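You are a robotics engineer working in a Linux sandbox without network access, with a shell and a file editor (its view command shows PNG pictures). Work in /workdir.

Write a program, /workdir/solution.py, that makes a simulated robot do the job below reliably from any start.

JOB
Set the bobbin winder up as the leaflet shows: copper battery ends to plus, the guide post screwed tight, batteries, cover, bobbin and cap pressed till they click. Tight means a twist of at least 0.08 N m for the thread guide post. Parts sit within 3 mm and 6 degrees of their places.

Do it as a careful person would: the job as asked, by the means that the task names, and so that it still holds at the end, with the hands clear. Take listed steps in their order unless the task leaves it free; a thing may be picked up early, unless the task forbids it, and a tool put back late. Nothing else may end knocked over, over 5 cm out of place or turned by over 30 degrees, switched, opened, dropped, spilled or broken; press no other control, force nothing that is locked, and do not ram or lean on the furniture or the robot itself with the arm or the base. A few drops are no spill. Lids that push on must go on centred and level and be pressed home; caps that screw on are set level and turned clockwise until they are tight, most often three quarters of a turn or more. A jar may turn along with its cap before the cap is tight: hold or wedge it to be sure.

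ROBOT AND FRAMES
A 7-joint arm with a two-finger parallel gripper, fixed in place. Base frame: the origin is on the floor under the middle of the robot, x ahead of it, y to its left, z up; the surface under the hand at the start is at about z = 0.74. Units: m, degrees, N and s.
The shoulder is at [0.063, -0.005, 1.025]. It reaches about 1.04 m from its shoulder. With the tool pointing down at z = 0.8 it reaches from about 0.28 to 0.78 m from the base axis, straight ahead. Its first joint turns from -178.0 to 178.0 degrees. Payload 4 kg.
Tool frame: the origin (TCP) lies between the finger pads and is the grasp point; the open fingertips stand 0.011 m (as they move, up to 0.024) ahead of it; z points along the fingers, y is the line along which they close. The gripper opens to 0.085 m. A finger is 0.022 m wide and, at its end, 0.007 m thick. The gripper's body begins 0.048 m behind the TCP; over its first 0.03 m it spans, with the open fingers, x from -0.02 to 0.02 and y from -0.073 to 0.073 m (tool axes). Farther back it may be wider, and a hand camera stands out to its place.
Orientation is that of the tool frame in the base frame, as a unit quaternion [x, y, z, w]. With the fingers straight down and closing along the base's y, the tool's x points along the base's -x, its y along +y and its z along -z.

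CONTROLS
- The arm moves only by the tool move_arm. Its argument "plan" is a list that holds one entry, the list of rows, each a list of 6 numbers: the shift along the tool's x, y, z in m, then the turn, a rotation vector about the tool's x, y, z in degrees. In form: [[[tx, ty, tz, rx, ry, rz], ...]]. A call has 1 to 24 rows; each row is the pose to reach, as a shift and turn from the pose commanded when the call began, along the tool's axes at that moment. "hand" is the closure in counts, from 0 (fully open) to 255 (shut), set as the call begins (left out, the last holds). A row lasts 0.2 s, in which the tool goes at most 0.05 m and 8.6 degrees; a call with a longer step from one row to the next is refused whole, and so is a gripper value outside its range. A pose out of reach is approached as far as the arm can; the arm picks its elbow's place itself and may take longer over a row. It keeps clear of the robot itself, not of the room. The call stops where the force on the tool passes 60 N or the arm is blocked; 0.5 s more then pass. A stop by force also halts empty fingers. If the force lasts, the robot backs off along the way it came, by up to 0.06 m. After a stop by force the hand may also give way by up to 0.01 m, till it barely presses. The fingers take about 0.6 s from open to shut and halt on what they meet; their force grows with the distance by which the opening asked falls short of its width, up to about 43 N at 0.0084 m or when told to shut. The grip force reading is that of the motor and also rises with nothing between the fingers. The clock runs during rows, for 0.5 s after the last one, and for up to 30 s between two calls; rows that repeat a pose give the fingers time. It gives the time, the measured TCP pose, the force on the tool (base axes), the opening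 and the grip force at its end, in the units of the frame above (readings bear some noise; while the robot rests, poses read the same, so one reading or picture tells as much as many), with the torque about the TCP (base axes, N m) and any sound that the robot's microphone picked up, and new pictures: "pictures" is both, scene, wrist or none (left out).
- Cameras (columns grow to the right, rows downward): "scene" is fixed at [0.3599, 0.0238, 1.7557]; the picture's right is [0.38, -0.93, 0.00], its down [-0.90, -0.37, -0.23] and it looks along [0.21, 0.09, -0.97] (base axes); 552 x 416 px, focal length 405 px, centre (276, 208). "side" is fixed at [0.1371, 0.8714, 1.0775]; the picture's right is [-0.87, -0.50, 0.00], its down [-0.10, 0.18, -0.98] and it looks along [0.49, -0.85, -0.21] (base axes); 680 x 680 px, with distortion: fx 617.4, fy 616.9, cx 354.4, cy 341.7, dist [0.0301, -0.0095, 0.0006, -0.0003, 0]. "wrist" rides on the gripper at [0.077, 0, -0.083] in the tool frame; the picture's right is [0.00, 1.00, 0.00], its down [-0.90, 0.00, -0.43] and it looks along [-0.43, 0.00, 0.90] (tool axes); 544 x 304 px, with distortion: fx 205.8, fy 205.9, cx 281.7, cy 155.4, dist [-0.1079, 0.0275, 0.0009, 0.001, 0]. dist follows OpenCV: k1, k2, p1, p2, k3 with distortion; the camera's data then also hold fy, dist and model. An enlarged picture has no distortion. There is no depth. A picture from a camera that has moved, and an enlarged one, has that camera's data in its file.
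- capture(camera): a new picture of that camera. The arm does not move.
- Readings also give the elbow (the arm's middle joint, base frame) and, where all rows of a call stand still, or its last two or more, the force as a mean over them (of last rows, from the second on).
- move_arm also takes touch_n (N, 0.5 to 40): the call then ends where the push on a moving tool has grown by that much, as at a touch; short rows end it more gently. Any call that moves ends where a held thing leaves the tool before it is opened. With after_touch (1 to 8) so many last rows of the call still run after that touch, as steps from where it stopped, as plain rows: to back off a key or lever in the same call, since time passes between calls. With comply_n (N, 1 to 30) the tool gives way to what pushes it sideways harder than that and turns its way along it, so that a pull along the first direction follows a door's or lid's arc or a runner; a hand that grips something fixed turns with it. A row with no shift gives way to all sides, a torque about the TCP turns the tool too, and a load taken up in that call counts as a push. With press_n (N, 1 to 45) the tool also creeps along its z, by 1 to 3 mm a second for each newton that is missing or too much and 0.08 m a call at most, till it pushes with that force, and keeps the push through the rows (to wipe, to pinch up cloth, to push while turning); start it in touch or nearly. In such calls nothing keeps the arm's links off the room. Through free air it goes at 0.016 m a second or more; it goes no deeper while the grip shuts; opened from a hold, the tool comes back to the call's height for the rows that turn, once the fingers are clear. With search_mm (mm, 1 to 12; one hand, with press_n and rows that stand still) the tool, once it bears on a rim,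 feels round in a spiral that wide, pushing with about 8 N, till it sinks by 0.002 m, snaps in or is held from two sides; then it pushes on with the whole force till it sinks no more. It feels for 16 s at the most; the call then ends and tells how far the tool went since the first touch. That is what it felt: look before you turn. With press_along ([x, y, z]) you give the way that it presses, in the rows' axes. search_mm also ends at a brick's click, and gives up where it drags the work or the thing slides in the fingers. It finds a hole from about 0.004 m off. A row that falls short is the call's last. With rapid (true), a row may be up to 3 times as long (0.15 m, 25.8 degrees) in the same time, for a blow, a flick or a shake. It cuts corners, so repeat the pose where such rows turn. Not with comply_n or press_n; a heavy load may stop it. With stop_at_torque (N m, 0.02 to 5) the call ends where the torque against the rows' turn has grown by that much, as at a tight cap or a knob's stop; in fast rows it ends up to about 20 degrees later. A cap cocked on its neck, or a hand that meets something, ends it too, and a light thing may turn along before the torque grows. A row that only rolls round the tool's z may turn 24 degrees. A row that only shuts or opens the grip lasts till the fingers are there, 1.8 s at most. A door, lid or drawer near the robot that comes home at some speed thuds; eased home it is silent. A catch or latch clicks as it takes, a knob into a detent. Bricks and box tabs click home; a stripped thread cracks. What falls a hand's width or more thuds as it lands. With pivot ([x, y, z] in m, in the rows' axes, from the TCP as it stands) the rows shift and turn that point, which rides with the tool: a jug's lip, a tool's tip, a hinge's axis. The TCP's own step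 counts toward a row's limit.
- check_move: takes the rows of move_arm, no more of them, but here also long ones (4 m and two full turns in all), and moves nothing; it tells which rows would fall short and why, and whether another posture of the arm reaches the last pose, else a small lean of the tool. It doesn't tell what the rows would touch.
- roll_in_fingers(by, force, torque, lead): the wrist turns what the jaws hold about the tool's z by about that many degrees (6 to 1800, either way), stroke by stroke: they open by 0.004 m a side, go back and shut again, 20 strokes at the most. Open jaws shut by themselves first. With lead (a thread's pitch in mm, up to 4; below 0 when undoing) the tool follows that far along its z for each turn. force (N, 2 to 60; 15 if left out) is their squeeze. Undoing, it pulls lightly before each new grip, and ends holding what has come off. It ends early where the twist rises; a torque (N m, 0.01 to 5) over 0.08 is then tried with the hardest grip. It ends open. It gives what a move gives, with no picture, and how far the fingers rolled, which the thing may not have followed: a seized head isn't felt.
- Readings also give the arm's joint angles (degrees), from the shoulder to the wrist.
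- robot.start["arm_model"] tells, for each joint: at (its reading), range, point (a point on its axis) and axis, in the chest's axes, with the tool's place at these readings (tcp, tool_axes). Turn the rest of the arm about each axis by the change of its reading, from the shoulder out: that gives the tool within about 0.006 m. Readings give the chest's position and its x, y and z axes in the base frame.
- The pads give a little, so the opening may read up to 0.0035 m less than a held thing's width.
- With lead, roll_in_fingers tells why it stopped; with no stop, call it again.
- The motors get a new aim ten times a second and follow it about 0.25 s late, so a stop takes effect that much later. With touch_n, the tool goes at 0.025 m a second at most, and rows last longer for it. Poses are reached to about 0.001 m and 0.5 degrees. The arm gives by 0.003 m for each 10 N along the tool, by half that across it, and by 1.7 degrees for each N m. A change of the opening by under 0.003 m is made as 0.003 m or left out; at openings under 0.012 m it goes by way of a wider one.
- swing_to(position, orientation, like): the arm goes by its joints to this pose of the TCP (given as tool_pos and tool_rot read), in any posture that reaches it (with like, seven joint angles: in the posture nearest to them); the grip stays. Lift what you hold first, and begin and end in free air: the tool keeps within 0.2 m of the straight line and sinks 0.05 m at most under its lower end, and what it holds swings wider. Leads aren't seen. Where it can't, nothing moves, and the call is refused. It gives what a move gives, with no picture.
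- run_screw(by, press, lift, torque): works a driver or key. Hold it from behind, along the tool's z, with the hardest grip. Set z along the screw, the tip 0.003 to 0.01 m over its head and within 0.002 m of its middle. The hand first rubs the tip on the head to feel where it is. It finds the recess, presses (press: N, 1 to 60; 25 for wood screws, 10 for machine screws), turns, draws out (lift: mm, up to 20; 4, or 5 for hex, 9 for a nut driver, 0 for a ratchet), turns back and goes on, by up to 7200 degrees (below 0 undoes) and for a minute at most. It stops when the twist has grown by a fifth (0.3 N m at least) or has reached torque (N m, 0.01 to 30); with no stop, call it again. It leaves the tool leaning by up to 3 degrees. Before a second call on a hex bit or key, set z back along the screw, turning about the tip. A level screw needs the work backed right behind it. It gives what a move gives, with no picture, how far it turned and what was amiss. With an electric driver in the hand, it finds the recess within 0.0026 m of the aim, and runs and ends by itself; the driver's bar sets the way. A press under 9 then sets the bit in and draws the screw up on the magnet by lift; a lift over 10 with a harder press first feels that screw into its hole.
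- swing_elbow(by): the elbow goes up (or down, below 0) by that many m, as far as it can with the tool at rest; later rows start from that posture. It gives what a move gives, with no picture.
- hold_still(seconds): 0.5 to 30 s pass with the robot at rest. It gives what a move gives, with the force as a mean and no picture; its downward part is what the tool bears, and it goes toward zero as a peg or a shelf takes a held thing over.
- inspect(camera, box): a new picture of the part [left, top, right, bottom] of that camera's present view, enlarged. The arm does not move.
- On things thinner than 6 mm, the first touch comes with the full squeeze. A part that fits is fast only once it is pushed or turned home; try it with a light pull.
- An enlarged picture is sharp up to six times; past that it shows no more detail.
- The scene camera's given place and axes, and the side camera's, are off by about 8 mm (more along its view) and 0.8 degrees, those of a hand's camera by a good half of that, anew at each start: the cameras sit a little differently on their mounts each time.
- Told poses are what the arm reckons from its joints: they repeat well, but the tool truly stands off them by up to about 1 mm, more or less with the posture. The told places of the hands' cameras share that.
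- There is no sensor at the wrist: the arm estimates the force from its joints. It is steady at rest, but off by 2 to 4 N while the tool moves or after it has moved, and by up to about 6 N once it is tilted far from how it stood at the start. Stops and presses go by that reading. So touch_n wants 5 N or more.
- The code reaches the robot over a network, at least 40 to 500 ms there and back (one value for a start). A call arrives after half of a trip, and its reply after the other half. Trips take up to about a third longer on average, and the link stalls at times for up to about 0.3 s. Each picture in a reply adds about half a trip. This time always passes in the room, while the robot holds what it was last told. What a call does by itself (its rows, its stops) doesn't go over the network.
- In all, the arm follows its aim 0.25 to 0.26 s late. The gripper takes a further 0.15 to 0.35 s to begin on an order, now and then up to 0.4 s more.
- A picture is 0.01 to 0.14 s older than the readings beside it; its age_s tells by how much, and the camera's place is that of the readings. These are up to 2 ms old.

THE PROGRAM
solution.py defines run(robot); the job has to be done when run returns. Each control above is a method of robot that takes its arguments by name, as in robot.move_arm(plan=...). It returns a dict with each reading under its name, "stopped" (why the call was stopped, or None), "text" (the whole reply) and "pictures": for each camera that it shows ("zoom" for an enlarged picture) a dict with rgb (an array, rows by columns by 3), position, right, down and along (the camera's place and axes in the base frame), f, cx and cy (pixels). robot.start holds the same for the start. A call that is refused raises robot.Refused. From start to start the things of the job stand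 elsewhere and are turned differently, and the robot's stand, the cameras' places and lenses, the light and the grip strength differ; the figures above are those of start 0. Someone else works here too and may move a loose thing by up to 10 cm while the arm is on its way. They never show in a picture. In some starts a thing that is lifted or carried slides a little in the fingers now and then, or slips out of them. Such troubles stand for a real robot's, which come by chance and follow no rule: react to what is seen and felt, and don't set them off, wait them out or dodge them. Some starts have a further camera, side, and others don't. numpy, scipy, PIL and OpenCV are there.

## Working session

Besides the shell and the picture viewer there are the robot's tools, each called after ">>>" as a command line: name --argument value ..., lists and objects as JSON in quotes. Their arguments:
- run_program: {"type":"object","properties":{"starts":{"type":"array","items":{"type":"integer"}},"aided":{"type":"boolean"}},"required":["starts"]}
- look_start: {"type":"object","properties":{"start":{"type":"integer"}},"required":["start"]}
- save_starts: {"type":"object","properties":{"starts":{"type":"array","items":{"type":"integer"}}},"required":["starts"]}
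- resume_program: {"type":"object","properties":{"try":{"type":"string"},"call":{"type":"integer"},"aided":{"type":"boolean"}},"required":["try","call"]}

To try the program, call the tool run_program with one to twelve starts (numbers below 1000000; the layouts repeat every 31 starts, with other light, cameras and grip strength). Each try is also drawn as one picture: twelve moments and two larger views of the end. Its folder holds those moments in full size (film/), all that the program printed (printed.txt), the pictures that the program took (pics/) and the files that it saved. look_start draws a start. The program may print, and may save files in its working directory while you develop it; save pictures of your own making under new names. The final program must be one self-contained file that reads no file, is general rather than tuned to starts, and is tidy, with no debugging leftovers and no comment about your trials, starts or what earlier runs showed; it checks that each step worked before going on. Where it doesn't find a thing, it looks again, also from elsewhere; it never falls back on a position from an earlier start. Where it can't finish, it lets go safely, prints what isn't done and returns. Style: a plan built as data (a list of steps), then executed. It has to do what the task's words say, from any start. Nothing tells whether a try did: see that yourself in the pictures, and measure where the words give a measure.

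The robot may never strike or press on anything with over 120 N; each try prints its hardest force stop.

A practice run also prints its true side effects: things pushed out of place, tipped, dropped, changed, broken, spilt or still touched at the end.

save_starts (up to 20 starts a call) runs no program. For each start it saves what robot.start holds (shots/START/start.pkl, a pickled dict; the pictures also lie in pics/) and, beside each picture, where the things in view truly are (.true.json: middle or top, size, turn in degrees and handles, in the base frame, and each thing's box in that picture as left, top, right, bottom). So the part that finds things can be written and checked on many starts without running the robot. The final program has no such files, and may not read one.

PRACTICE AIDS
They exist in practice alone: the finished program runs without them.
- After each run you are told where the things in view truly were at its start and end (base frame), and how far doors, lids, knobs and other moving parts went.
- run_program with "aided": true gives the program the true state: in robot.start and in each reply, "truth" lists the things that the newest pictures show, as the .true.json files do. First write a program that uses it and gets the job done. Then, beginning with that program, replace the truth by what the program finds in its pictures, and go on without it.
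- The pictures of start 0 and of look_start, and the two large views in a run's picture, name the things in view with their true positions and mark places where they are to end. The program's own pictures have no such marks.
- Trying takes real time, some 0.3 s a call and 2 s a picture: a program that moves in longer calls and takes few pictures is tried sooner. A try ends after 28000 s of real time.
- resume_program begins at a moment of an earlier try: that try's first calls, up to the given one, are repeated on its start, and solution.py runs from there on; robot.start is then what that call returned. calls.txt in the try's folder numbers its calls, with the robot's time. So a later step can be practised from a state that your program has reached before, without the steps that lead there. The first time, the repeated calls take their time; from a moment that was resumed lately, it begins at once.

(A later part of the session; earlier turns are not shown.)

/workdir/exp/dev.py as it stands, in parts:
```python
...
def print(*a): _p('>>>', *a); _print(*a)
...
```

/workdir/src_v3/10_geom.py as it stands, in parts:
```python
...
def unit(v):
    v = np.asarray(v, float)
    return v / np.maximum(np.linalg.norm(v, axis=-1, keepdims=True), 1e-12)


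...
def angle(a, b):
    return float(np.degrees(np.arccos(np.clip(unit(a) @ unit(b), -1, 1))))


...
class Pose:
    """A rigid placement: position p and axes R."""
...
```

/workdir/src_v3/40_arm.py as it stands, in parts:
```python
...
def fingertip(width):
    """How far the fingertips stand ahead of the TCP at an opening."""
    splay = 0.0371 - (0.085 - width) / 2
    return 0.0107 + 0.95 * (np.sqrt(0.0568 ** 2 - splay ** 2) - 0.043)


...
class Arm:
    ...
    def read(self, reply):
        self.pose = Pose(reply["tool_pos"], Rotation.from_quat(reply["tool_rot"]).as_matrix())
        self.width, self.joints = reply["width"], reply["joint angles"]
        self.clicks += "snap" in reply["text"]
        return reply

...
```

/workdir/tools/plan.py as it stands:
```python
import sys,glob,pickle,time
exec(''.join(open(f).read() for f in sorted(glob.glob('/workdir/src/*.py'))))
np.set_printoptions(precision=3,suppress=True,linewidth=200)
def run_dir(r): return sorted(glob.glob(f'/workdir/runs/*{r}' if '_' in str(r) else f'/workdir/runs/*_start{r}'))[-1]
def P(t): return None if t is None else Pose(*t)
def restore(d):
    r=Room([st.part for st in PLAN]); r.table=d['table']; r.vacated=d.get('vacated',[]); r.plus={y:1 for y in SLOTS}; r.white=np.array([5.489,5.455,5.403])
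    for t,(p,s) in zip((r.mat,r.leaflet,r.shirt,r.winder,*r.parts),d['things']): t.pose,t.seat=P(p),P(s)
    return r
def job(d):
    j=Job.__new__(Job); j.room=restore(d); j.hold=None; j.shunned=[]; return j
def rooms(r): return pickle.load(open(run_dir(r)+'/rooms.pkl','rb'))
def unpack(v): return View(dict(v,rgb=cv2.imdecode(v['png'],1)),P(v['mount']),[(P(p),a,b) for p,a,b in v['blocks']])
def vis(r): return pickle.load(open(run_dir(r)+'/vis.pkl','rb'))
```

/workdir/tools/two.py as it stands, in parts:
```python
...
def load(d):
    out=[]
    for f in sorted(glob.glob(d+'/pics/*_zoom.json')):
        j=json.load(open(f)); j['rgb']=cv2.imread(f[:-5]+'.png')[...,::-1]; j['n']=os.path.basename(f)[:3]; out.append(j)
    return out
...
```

>>> run_program --starts '[200,201,202,203,204,205,206,207,208,209]'

```text
start 200: the program ran to its end; ended at 462 s after 263 calls; force stops 0; side effects: none; picture: runs/030_start200/film.png
truly, at the start (base frame, m): bobbin winder middle [0.514, 0.251, 0.791], turned -90.0 degrees; winding spool middle [0.378, 0.385, 0.761], turned -105.0 degrees; battery middle [0.46, 0.061, 0.756], turned -90.0 degrees; battery middle [0.51, 0.061, 0.756], turned -90.0 degrees; battery cover middle [0.634, 0.249, 0.761], turned 79.0 degrees; thread guide post middle [0.362, 0.062, 0.751], turned 101.0 degrees; empty bobbin middle [0.67, 0.347, 0.746], turned -2.0 degrees; spool cap middle [0.572, 0.388, 0.757], turned -150.0 degrees; bobbin winder board middle [0.534, 0.251, 0.746], turned -90.0 degrees; bobbin winder leaflet middle [0.8, 0.345, 0.873], turned -91.0 degrees
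truly, at the end (base frame, m): bobbin winder middle [0.515, 0.251, 0.791], turned -90.0 degrees; winding spool middle [0.538, 0.303, 0.8], turned -119.0 degrees; battery middle [0.529, 0.203, 0.79], turned -90.0 degrees; battery middle [0.504, 0.203, 0.79], turned -90.0 degrees; battery cover middle [0.517, 0.203, 0.791], turned 90.0 degrees; thread guide post middle [0.489, 0.317, 0.798], turned -71.0 degrees; empty bobbin middle [0.491, 0.263, 0.793], turned 91.0 degrees; spool cap middle [0.539, 0.303, 0.83], turned -172.0 degrees; bobbin winder board middle [0.534, 0.251, 0.746], turned -90.0 degrees; bobbin winder leaflet middle [0.8, 0.345, 0.873], turned -91.0 degrees
All steps are done.

start 201: the program ran to its end; ended at 625 s after 342 calls; force stops 0; side effects: none; picture: runs/030_start201/film.png
truly, at the start (base frame, m): bobbin winder middle [0.581, 0.179, 0.791], turned 23.0 degrees; winding spool middle [0.641, 0.44, 0.77], turned 84.0 degrees; battery middle [0.495, 0.024, 0.756], turned -90.0 degrees; battery middle [0.545, 0.024, 0.756], turned -90.0 degrees; battery cover middle [0.692, -0.035, 0.759], turned 19.0 degrees; thread guide post middle [0.368, 0.242, 0.751], turned -74.0 degrees; empty bobbin middle [0.644, 0.398, 0.755], turned 105.0 degrees; spool cap middle [0.388, 0.429, 0.748], turned 6.0 degrees; bobbin winder board middle [0.568, 0.214, 0.746], turned -90.0 degrees
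truly, at the end (base frame, m): bobbin winder middle [0.581, 0.179, 0.791], turned 23.0 degrees; winding spool middle [0.524, 0.181, 0.8], turned 77.0 degrees; battery middle [0.629, 0.187, 0.79], turned 23.0 degrees; battery middle [0.619, 0.211, 0.79], turned 23.0 degrees; battery cover middle [0.624, 0.199, 0.791], turned 23.0 degrees; thread guide post middle [0.53, 0.129, 0.798], turned -156.0 degrees; empty bobbin middle [0.579, 0.152, 0.793], turned 60.0 degrees; spool cap middle [0.524, 0.18, 0.83], turned -31.0 degrees; bobbin winder board middle [0.568, 0.214, 0.746], turned -90.0 degrees; bobbin winder leaflet middle [0.824, 0.367, 0.873], turned -87.0 degrees
screw the guide post tight: the post has shifted in the fingers
screw the guide post tight: the part has slipped out of the fingers
All steps are done.

start 202: the program ran to its end; ended at 546 s after 314 calls; force stops 0; side effects: none; picture: runs/030_start202/film.png
truly, at the start (base frame, m): bobbin winder middle [0.634, 0.188, 0.791], turned -173.0 degrees; winding spool middle [0.667, 0.026, 0.77], turned 2.0 degrees; battery middle [0.52, -0.008, 0.756], turned -93.0 degrees; battery middle [0.57, -0.01, 0.756], turned -93.0 degrees; battery cover middle [0.595, -0.1, 0.759], turned -179.0 degrees; thread guide post middle [0.436, 0.447, 0.751], turned -35.0 degrees; empty bobbin middle [0.602, 0.286, 0.755], turned 175.0 degrees; spool cap middle [0.43, 0.14, 0.748], turned 133.0 degrees; teal t-shirt middle [0.797, -0.271, 0.768], its own corners (two of the hem, then the upper outer ends) [[0.734, -0.253, 0.742], [0.763, -0.34, 0.742], [0.793, -0.367, 0.741], [0.753, -0.189, 0.741]], the middle of its top edge [0.897, -0.292, 0.742], 20% lying open
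truly, at the end (base frame, m): bobbin winder middle [0.634, 0.188, 0.791], turned -173.0 degrees; winding spool middle [0.689, 0.171, 0.8], turned 39.0 degrees; battery middle [0.588, 0.168, 0.79], turned -173.0 degrees; battery middle [0.585, 0.194, 0.79], turned -174.0 degrees; battery cover middle [0.587, 0.181, 0.791], turned -174.0 degrees; thread guide post middle [0.697, 0.222, 0.798], turned 151.0 degrees; empty bobbin middle [0.644, 0.214, 0.793], turned 168.0 degrees; spool cap middle [0.689, 0.17, 0.83], turned 135.0 degrees; bobbin winder board middle [0.603, 0.179, 0.746], turned -93.0 degrees; bobbin winder leaflet middle [0.867, 0.29, 0.873], turned -94.0 degrees
All steps are done.

start 203: the program ran to its end; ended at 510 s after 260 calls; force stops 0; side effects: none; picture: runs/030_start203/film.png
truly, at the start (base frame, m): bobbin winder middle [0.402, 0.481, 0.791], turned 62.0 degrees; winding spool middle [0.494, 0.278, 0.761], turned -13.0 degrees; battery middle [0.594, 0.376, 0.756], turned -2.0 degrees; battery middle [0.596, 0.426, 0.756], turned -2.0 degrees; battery cover middle [0.607, 0.302, 0.757], turned 30.0 degrees; thread guide post middle [0.213, 0.275, 0.751], turned 3.0 degrees; empty bobbin middle [0.209, 0.57, 0.755], turned 28.0 degrees; spool cap middle [0.263, 0.371, 0.757], turned 29.0 degrees; bobbin winder leaflet middle [0.281, 0.729, 0.873], turned 0.0 degrees
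truly, at the end (base frame, m): bobbin winder middle [0.402, 0.482, 0.791], turned 62.0 degrees; winding spool middle [0.356, 0.448, 0.8], turned -4.0 degrees; battery middle [0.412, 0.531, 0.79], turned 62.0 degrees; battery middle [0.434, 0.519, 0.79], turned 62.0 degrees; battery cover middle [0.423, 0.525, 0.791], turned 62.0 degrees; thread guide post middle [0.393, 0.411, 0.798], turned -62.0 degrees; empty bobbin middle [0.417, 0.46, 0.793], turned 14.0 degrees; spool cap middle [0.356, 0.448, 0.83], turned 38.0 degrees; bobbin winder board middle [0.407, 0.458, 0.746], turned -2.0 degrees; bobbin winder leaflet middle [0.281, 0.729, 0.873], turned 0.0 degrees
All steps are done.

start 204: the program ran to its end; ended at 526 s after 260 calls; force stops 0; side effects: none; picture: runs/030_start204/film.png
truly, at the start (base frame, m): bobbin winder middle [0.592, 0.06, 0.791], turned 80.0 degrees; winding spool middle [0.479, 0.13, 0.761], turned -62.0 degrees; battery middle [0.564, -0.128, 0.756], turned -91.0 degrees; battery middle [0.614, -0.129, 0.756], turned -91.0 degrees; battery cover middle [0.725, -0.055, 0.761], turned 133.0 degrees; thread guide post middle [0.517, -0.102, 0.76], turned 63.0 degrees; empty bobbin middle [0.733, 0.016, 0.755], turned 122.0 degrees; spool cap middle [0.573, 0.253, 0.757], turned -80.0 degrees; bobbin winder board middle [0.641, 0.061, 0.746], turned -91.0 degrees; bobbin winder leaflet middle [0.928, 0.201, 0.873], turned -84.0 degrees
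truly, at the end (base frame, m): bobbin winder middle [0.592, 0.06, 0.791], turned 80.0 degrees; winding spool middle [0.559, 0.013, 0.8], turned -80.0 degrees; battery middle [0.586, 0.109, 0.79], turned 80.0 degrees; battery middle [0.611, 0.105, 0.79], turned 80.0 degrees; battery cover middle [0.599, 0.107, 0.791], turned -100.0 degrees; thread guide post middle [0.606, -0.01, 0.798], turned 106.0 degrees; empty bobbin middle [0.613, 0.043, 0.793], turned -165.0 degrees; spool cap middle [0.559, 0.013, 0.83], turned -99.0 degrees; bobbin winder board middle [0.641, 0.061, 0.746], turned -91.0 degrees
All steps are done.

start 205: the program ran to its end; ended at 569 s after 311 calls; force stops 0; side effects: none; picture: runs/030_start205/film.png
truly, at the start (base frame, m): bobbin winder middle [0.649, 0.138, 0.791], turned 156.0 degrees; winding spool middle [0.691, -0.002, 0.77], turned 165.0 degrees; battery middle [0.553, -0.007, 0.756], turned -93.0 degrees; battery middle [0.603, -0.009, 0.756], turned -93.0 degrees; battery cover middle [0.479, 0.065, 0.757], turned 114.0 degrees; thread guide post middle [0.582, 0.393, 0.76], turned 20.0 degrees; empty bobbin middle [0.712, 0.445, 0.755], turned -145.0 degrees; spool cap middle [0.562, 0.451, 0.757], turned 0.0 degrees
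truly, at the end (base frame, m): bobbin winder middle [0.649, 0.139, 0.791], turned 156.0 degrees; winding spool middle [0.686, 0.096, 0.8], turned -138.0 degrees; battery middle [0.599, 0.145, 0.79], turned 156.0 degrees; battery middle [0.61, 0.169, 0.791], turned 156.0 degrees; battery cover middle [0.604, 0.157, 0.791], turned 156.0 degrees; thread guide post middle [0.72, 0.136, 0.798], turned 148.0 degrees; empty bobbin middle [0.67, 0.156, 0.793], turned 172.0 degrees; spool cap middle [0.687, 0.096, 0.83], turned -37.0 degrees; bobbin winder board middle [0.636, 0.18, 0.746], turned -93.0 degrees; bobbin winder leaflet middle [0.926, 0.317, 0.873], turned -93.0 degrees
put the spool on its pin: the part has slipped out of the fingers
All steps are done.

start 206: the program ran to its end; ended at 531 s after 325 calls; force stops 0; side effects: none; picture: runs/030_start206/film.png
truly, at the start (base frame, m): bobbin winder middle [0.477, 0.164, 0.79], turned 169.0 degrees; winding spool middle [0.686, 0.315, 0.761], turned 10.0 degrees; battery middle [0.463, 0.03, 0.756], turned -90.0 degrees; battery middle [0.513, 0.03, 0.756], turned -90.0 degrees; battery cover middle [0.391, -0.021, 0.757], turned -91.0 degrees; thread guide post middle [0.619, 0.401, 0.76], turned 7.0 degrees; empty bobbin middle [0.605, 0.327, 0.755], turned -84.0 degrees; spool cap middle [0.445, 0.325, 0.757], turned -37.0 degrees; bobbin winder board middle [0.537, 0.22, 0.746], turned -90.0 degrees
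truly, at the end (base frame, m): bobbin winder middle [0.478, 0.165, 0.79], turned 169.0 degrees; winding spool middle [0.525, 0.131, 0.8], turned -16.0 degrees; battery middle [0.433, 0.185, 0.789], turned 169.0 degrees; battery middle [0.428, 0.16, 0.788], turned 169.0 degrees; battery cover middle [0.431, 0.173, 0.79], turned -11.0 degrees; thread guide post middle [0.548, 0.178, 0.799], turned -63.0 degrees; empty bobbin middle [0.495, 0.186, 0.792], turned -88.0 degrees; spool cap middle [0.524, 0.132, 0.83], turned -49.0 degrees; bobbin winder board middle [0.537, 0.22, 0.746], turned -90.0 degrees; bobbin winder leaflet middle [0.828, 0.354, 0.873], turned -91.0 degrees
press the first battery in, copper end to plus: the part has slipped out of the fingers
press the first battery in, copper end to plus: the part has slipped out of the fingers
press the first battery in, copper end to plus: the part has slipped out of the fingers
All steps are done.

start 207: the program ran to its end; ended at 597 s after 293 calls; force stops 0; side effects: none; picture: runs/030_start207/film.png
truly, at the start (base frame, m): bobbin winder middle [0.707, 0.107, 0.791], turned 25.0 degrees; winding spool middle [0.518, 0.105, 0.761], turned 130.0 degrees; battery middle [0.611, -0.091, 0.756], turned -89.0 degrees; battery middle [0.661, -0.09, 0.756], turned -89.0 degrees; battery cover middle [0.736, -0.164, 0.761], turned -126.0 degrees; thread guide post middle [0.724, -0.024, 0.76], turned -148.0 degrees; empty bobbin middle [0.784, 0.251, 0.755], turned 173.0 degrees; spool cap middle [0.559, 0.451, 0.748], turned -123.0 degrees
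truly, at the end (base frame, m): bobbin winder middle [0.708, 0.107, 0.791], turned 25.0 degrees; winding spool middle [0.65, 0.106, 0.8], turned 127.0 degrees; battery middle [0.745, 0.14, 0.79], turned 25.0 degrees; battery middle [0.756, 0.117, 0.79], turned 25.0 degrees; battery cover middle [0.75, 0.129, 0.791], turned -155.0 degrees; thread guide post middle [0.659, 0.055, 0.798], turned 88.0 degrees; empty bobbin middle [0.707, 0.08, 0.793], turned -173.0 degrees; spool cap middle [0.65, 0.106, 0.83], turned -149.0 degrees; bobbin winder board middle [0.683, 0.101, 0.746], turned -89.0 degrees; bobbin winder leaflet middle [0.96, 0.236, 0.873], turned -99.0 degrees
All steps are done.

start 208: the program ran to its end; ended at 477 s after 260 calls; force stops 0; side effects: none; picture: runs/030_start208/film.png
truly, at the start (base frame, m): bobbin winder middle [0.67, 0.06, 0.791], turned -90.0 degrees; winding spool middle [0.575, 0.103, 0.77], turned -52.0 degrees; battery middle [0.616, -0.129, 0.756], turned -90.0 degrees; battery middle [0.666, -0.13, 0.756], turned -90.0 degrees; battery cover middle [0.519, -0.042, 0.752], turned 84.0 degrees; thread guide post middle [0.588, 0.363, 0.751], turned 74.0 degrees; empty bobbin middle [0.52, 0.139, 0.746], turned 29.0 degrees; spool cap middle [0.769, 0.17, 0.757], turned -113.0 degrees; bobbin winder board middle [0.69, 0.06, 0.746], turned -90.0 degrees
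truly, at the end (base frame, m): bobbin winder middle [0.67, 0.059, 0.791], turned -89.0 degrees; winding spool middle [0.693, 0.112, 0.8], turned -48.0 degrees; battery middle [0.686, 0.012, 0.79], turned -89.0 degrees; battery middle [0.66, 0.011, 0.79], turned -90.0 degrees; battery cover middle [0.673, 0.012, 0.791], turned 91.0 degrees; thread guide post middle [0.644, 0.125, 0.798], turned -104.0 degrees; empty bobbin middle [0.646, 0.071, 0.793], turned -26.0 degrees; spool cap middle [0.694, 0.112, 0.83], turned -109.0 degrees; bobbin winder board middle [0.691, 0.061, 0.746], turned -90.0 degrees; bobbin winder leaflet middle [0.927, 0.217, 0.873], turned -90.0 degrees
All steps are done.

start 209: the program ran to its end; ended at 786 s after 358 calls; force stops 0; side effects: none; picture: runs/030_start209/film.png
truly, at the start (base frame, m): bobbin winder middle [0.694, 0.095, 0.791], turned 172.0 degrees; winding spool middle [0.601, 0.452, 0.761], turned 169.0 degrees; battery middle [0.594, -0.044, 0.756], turned -89.0 degrees; battery middle [0.644, -0.044, 0.756], turned -89.0 degrees; battery cover middle [0.778, 0.259, 0.761], turned 0.0 degrees; thread guide post middle [0.54, 0.147, 0.756], turned 153.0 degrees; empty bobbin middle [0.703, 0.249, 0.755], turned -148.0 degrees; spool cap middle [0.683, 0.333, 0.757], turned 158.0 degrees; bobbin winder board middle [0.665, 0.147, 0.746], turned -89.0 degrees
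truly, at the end (base frame, m): bobbin winder middle [0.694, 0.095, 0.791], turned 172.0 degrees; winding spool middle [0.742, 0.063, 0.8], turned 144.0 degrees; battery middle [0.648, 0.113, 0.79], turned 172.0 degrees; battery middle [0.645, 0.087, 0.79], turned 172.0 degrees; battery cover middle [0.646, 0.1, 0.791], turned -8.0 degrees; thread guide post middle [0.763, 0.111, 0.798], turned 0.0 degrees; empty bobbin middle [0.709, 0.117, 0.793], turned 153.0 degrees; spool cap middle [0.742, 0.064, 0.83], turned 119.0 degrees; bobbin winder board middle [0.665, 0.147, 0.746], turned -89.0 degrees; bobbin winder leaflet middle [0.942, 0.213, 0.873], turned -88.0 degrees
screw the guide post tight: the part has slipped out of the fingers
press the bobbin on its spindle: the part has slipped out of the fingers
All steps are done.
```

View /workdir/runs/030_start206/film.png

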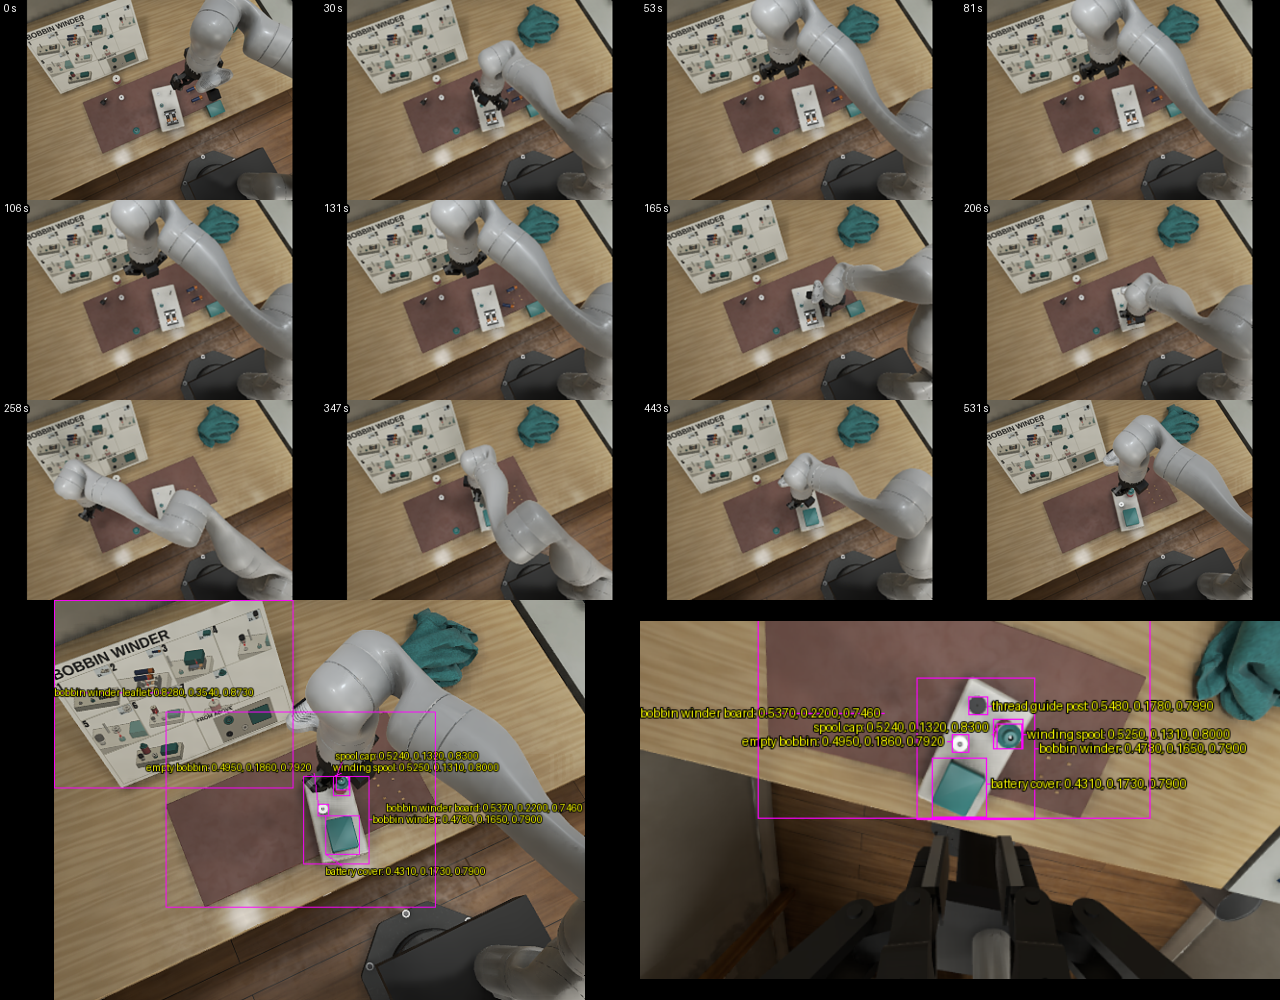

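```bash
cd /workdir && ls runs/030_start206/pics | wc -l; ls runs/030_start206/pics | grep png | sed -n 40,100p | tr '\n' ' '; sed -n 55,135p runs/030_start206/calls.txt | awk '{printf "%s:%s:%s ", $1,$2,substr($4,1,4)}'
```

```text
244
074_zoom.png 075_zoom.png 077_zoom.png 078_zoom.png 081_zoom.png 083_zoom.png 087_zoom.png 092_zoom.png 097_zoom.png 098_zoom.png 100_zoom.png 103_zoom.png 107_zoom.png 111_zoom.png 117_zoom.png 118_zoom.png 121_zoom.png 123_zoom.png 127_zoom.png 131_zoom.png 136_zoom.png 137_zoom.png 140_zoom.png 142_zoom.png 145_zoom.png 150_zoom.png 153_zoom.png 154_zoom.png 163_zoom.png 166_zoom.png 168_zoom.png 170_zoom.png 174_zoom.png 178_zoom.png 181_zoom.png 182_zoom.png 192_zoom.png 194_zoom.png 196_zoom.png 198_zoom.png 201_zoom.png 206_zoom.png 209_zoom.png 210_zoom.png 219_zoom.png 221_zoom.png 223_zoom.png 226_zoom.png 229_zoom.png 234_zoom.png 238_zoom.png 246_zoom.png 248_zoom.png 251_zoom.png 255_zoom.png 259_zoom.png 260_zoom.png 287_zoom.png 289_zoom.png 291_zoom.png 293_zoom.png 55:73.7:insp 56:74.9:move 57:74.9:insp 58:78.4:insp 59:79.1:insp 60:80.6:move 61:80.6:insp 62:82.1:insp 63:83.4:move 64:83.5:insp 65:84.3:insp 66:87.3:move 67:87.4:insp 68:89.0:move 69:89.0:insp 70:92.5:move 71:95.5:move 72:95.5:insp 73:96.5:move 74:98.7:move 75:100.2:move 76:100.3:insp 77:101.5:move 78:103.0:move 79:106.2:move 80:106.3:insp 81:107.3:insp 82:110.3:move 83:110.3:insp 84:112.0:move 85:112.0:insp 86:115.2:move 87:118.1:move 88:118.2:insp 89:119.4:move 90:121.5:move 91:122.9:move 92:122.9:insp 93:124.5:move 94:126.2:move 95:127.5:move 96:130.3:move 97:130.4:insp 98:131.3:insp 99:134.3:move 100:134.4:insp 101:135.8:move 102:135.8:insp 103:139.1:move 104:141.0:move 105:141.1:insp 106:142.3:move 107:144.4:move 108:145.6:move 109:145.7:insp 110:147.1:move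 111:148.5:move 112:151.2:move 113:151.3:insp 114:152.2:insp 115:155.3:move 116:155.3:insp 117:156.7:move 118:156.8:insp 119:159.8:move 120:161.8:move 121:161.8:insp 122:162.8:move 123:165.0:move 124:166.6:move 125:166.6:insp 126:168.2:move 127:170.8:move 128:170.9:insp 129:171.0:insp 130:172.0:move 131:173.0:move 132:176.0:move 133:178.9:move 134:180.3:move 135:182.1:move 
```

```bash
cd /workdir && cat > tools/mont.py <<'E'
import sys,glob,cv2,numpy as np,os
run,lo,hi=sys.argv[1],int(sys.argv[2]),int(sys.argv[3])
ims=[]
for f in sorted(glob.glob(f'/workdir/runs/{run}/pics/*_zoom.png')):
    n=int(os.path.basename(f).split('_')[0])
    if lo<=n<=hi:
        im=cv2.imread(f); im=cv2.resize(im[:,72:472],(240,182),interpolation=cv2.INTER_AREA); cv2.putText(im,str(n),(2,14),0,.5,(0,255,255),1); ims.append(im)
k=6; ims+=[ims[0]*0]*(-len(ims)%k)
cv2.imwrite('/workdir/v/a.jpg',np.vstack([np.hstack(ims[i:i+k]) for i in range(0,len(ims),k)]))
E
python3 tools/mont.py 030_start206 78 154
```

```text
(no output)
```

View /workdir/v/a.jpg

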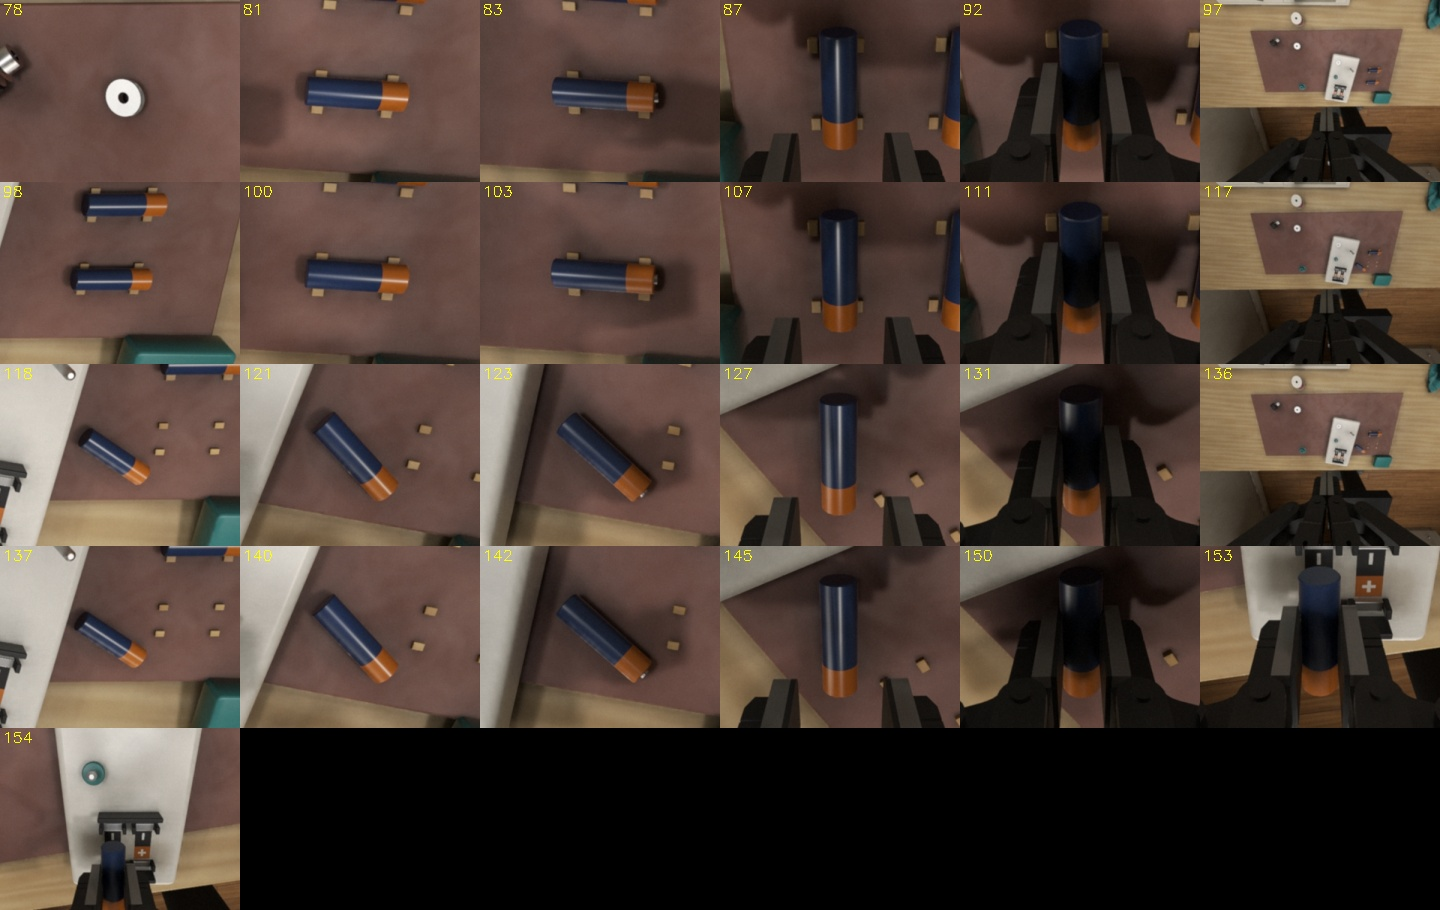

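```bash
cd /workdir && cat > tools/depth.py <<'E'
exec(open('/workdir/tools/plan.py').read())
import json,os
def cam(f):
    j=json.load(open(f)); return Pose(j['position'],np.c_[j['right'],j['down'],j['along']])
for run in sys.argv[1:]:
    fs=sorted(glob.glob(f'/workdir/runs/{run}/pics/*_zoom.json'))
    w=sorted(glob.glob(f'/workdir/runs/{run}/pics/000_wrist.json'))
    eye=Pose((0.077,0,-0.083),np.c_[(0,1,0),unit((-0.9,0,-0.43)),unit((-0.43,0,0.9))]) if 'EYE' not in globals() else EYE
    out=[]
    for f in fs:
        t=cam(f)@eye.inv
        tip=t(np.array([0,0,fingertip(0.0144)]))
        if tip[2]<0.765: out.append(f"{os.path.basename(f)[:3]}:{tip[2]*1000:.1f}/t{angle(t.axis,-Z):.0f}")
    print(run,' '.join(out[:6]))
E
python3 tools/depth.py $(cd runs; ls -d 030_* 029_start113 023_start82); cat runs/030_start206/pics/092_zoom.json; ls runs/030_start206/pics | head -4; cat runs/030_start206/pics/000_wrist.json
```

```text
023_start82 088:754.0/t0 119:756.1/t0 149:750.7/t1 180:757.6/t24 205:758.3/t35 275:754.8/t1
029_start113 096:752.8/t0 126:752.6/t0 154:751.6/t18 196:755.4/t25 264:754.7/t1 304:764.7/t5
030_start200 073:753.3/t0 103:754.2/t0 132:755.1/t0 162:749.3/t35 233:746.7/t15 260:763.9/t0
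030_start201 103:752.9/t0 134:752.9/t0 162:754.6/t9 196:747.8/t30 220:748.7/t35 257:760.5/t45
030_start202 116:753.2/t0 146:754.5/t0 174:753.2/t14 203:744.5/t0 224:758.0/t35 288:752.9/t0
030_start203 075:753.3/t0 105:753.2/t0 135:752.0/t10 164:752.5/t29 234:752.7/t0 260:763.6/t0
030_start204 076:753.3/t0 106:753.7/t0 137:754.8/t0 165:756.9/t30 234:752.2/t0 260:762.9/t0
030_start205 083:753.2/t0 113:753.0/t0 142:750.7/t6 176:757.4/t25 247:755.7/t20 291:758.6/t30
030_start206 092:753.0/t0 111:752.4/t0 131:752.8/t0 150:752.3/t0 178:752.8/t0 206:747.3/t5
030_start207 079:754.6/t5 109:754.4/t0 147:755.1/t5 177:753.6/t0 198:758.2/t35 268:756.0/t15
030_start208 074:753.7/t0 104:754.0/t0 133:746.3/t0 164:750.6/t40 231:744.5/t0 283:757.9/t10
030_start209 077:753.6/t0 108:753.0/t0 146:755.8/t15 176:751.6/t10 195:755.8/t12 325:752.7/t0
{"position": [0.4642, 0.1063, 0.8602], "right": [1.0, 0.003, -0.0036], "down": [0.0043, -0.9046, 0.4263], "along": [-0.002, -0.4263, -0.9046], "f": 566.2, "cx": 271.5, "cy": 32.1, "age_s": 0.097}000_scene.json
000_scene.png
000_side.json
000_side.png
{"position": [0.3711, 0.1054, 1.191], "right": [-0.0002, 1.0, -0.0005], "down": [0.9022, 0.0004, 0.4315], "along": [0.4315, -0.0003, -0.9022], "f": 205.8, "cx": 281.7, "cy": 155.4, "fy": 205.9, "dist": [-0.1079, 0.0275, 0.0009, 0.001, 0], "model": "radial", "age_s": 0.085}
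```

```bash
cd /workdir && cat > tools/proof.py <<'E'
exec(open('/workdir/tools/depth.py').read().split("for run in")[0])
eye=Pose((0.077,0,-0.083),np.c_[(0,1,0),unit((-0.9,0,-0.43)),unit((-0.43,0,0.9))])
cells=[]
for run in sys.argv[1:]:
    fs=sorted(glob.glob(f'/workdir/runs/{run}/pics/*_zoom.json'))
    z=[(cam(f)@eye.inv)(np.array([0,0,fingertip(0.0144)]))[2] for f in fs]
    picks=[i for i in range(len(fs)-4) if z[i]<0.768 and 0.79<z[i+1]<0.86 and abs(z[i+1]-z[i+2])<1e-3]
    ims=[cv2.resize(cv2.imread(fs[i].replace('json','png'))[:,112:432],(160,152),interpolation=cv2.INTER_AREA) for i in (picks[0]+3,picks[1]+3,-1)]
    cv2.putText(ims[0],run.split('start')[1],(2,14),0,.5,(0,0,255),2); cells.append(np.hstack(ims))
cells+=[cells[0]*0]*(-len(cells)%3)
cv2.imwrite('/workdir/v/a.jpg',np.vstack([np.hstack(cells[i:i+3]) for i in range(0,len(cells),3)]))
E
python3 tools/proof.py $(cd runs; ls -d 030_*)
```

```text
(no output)
```

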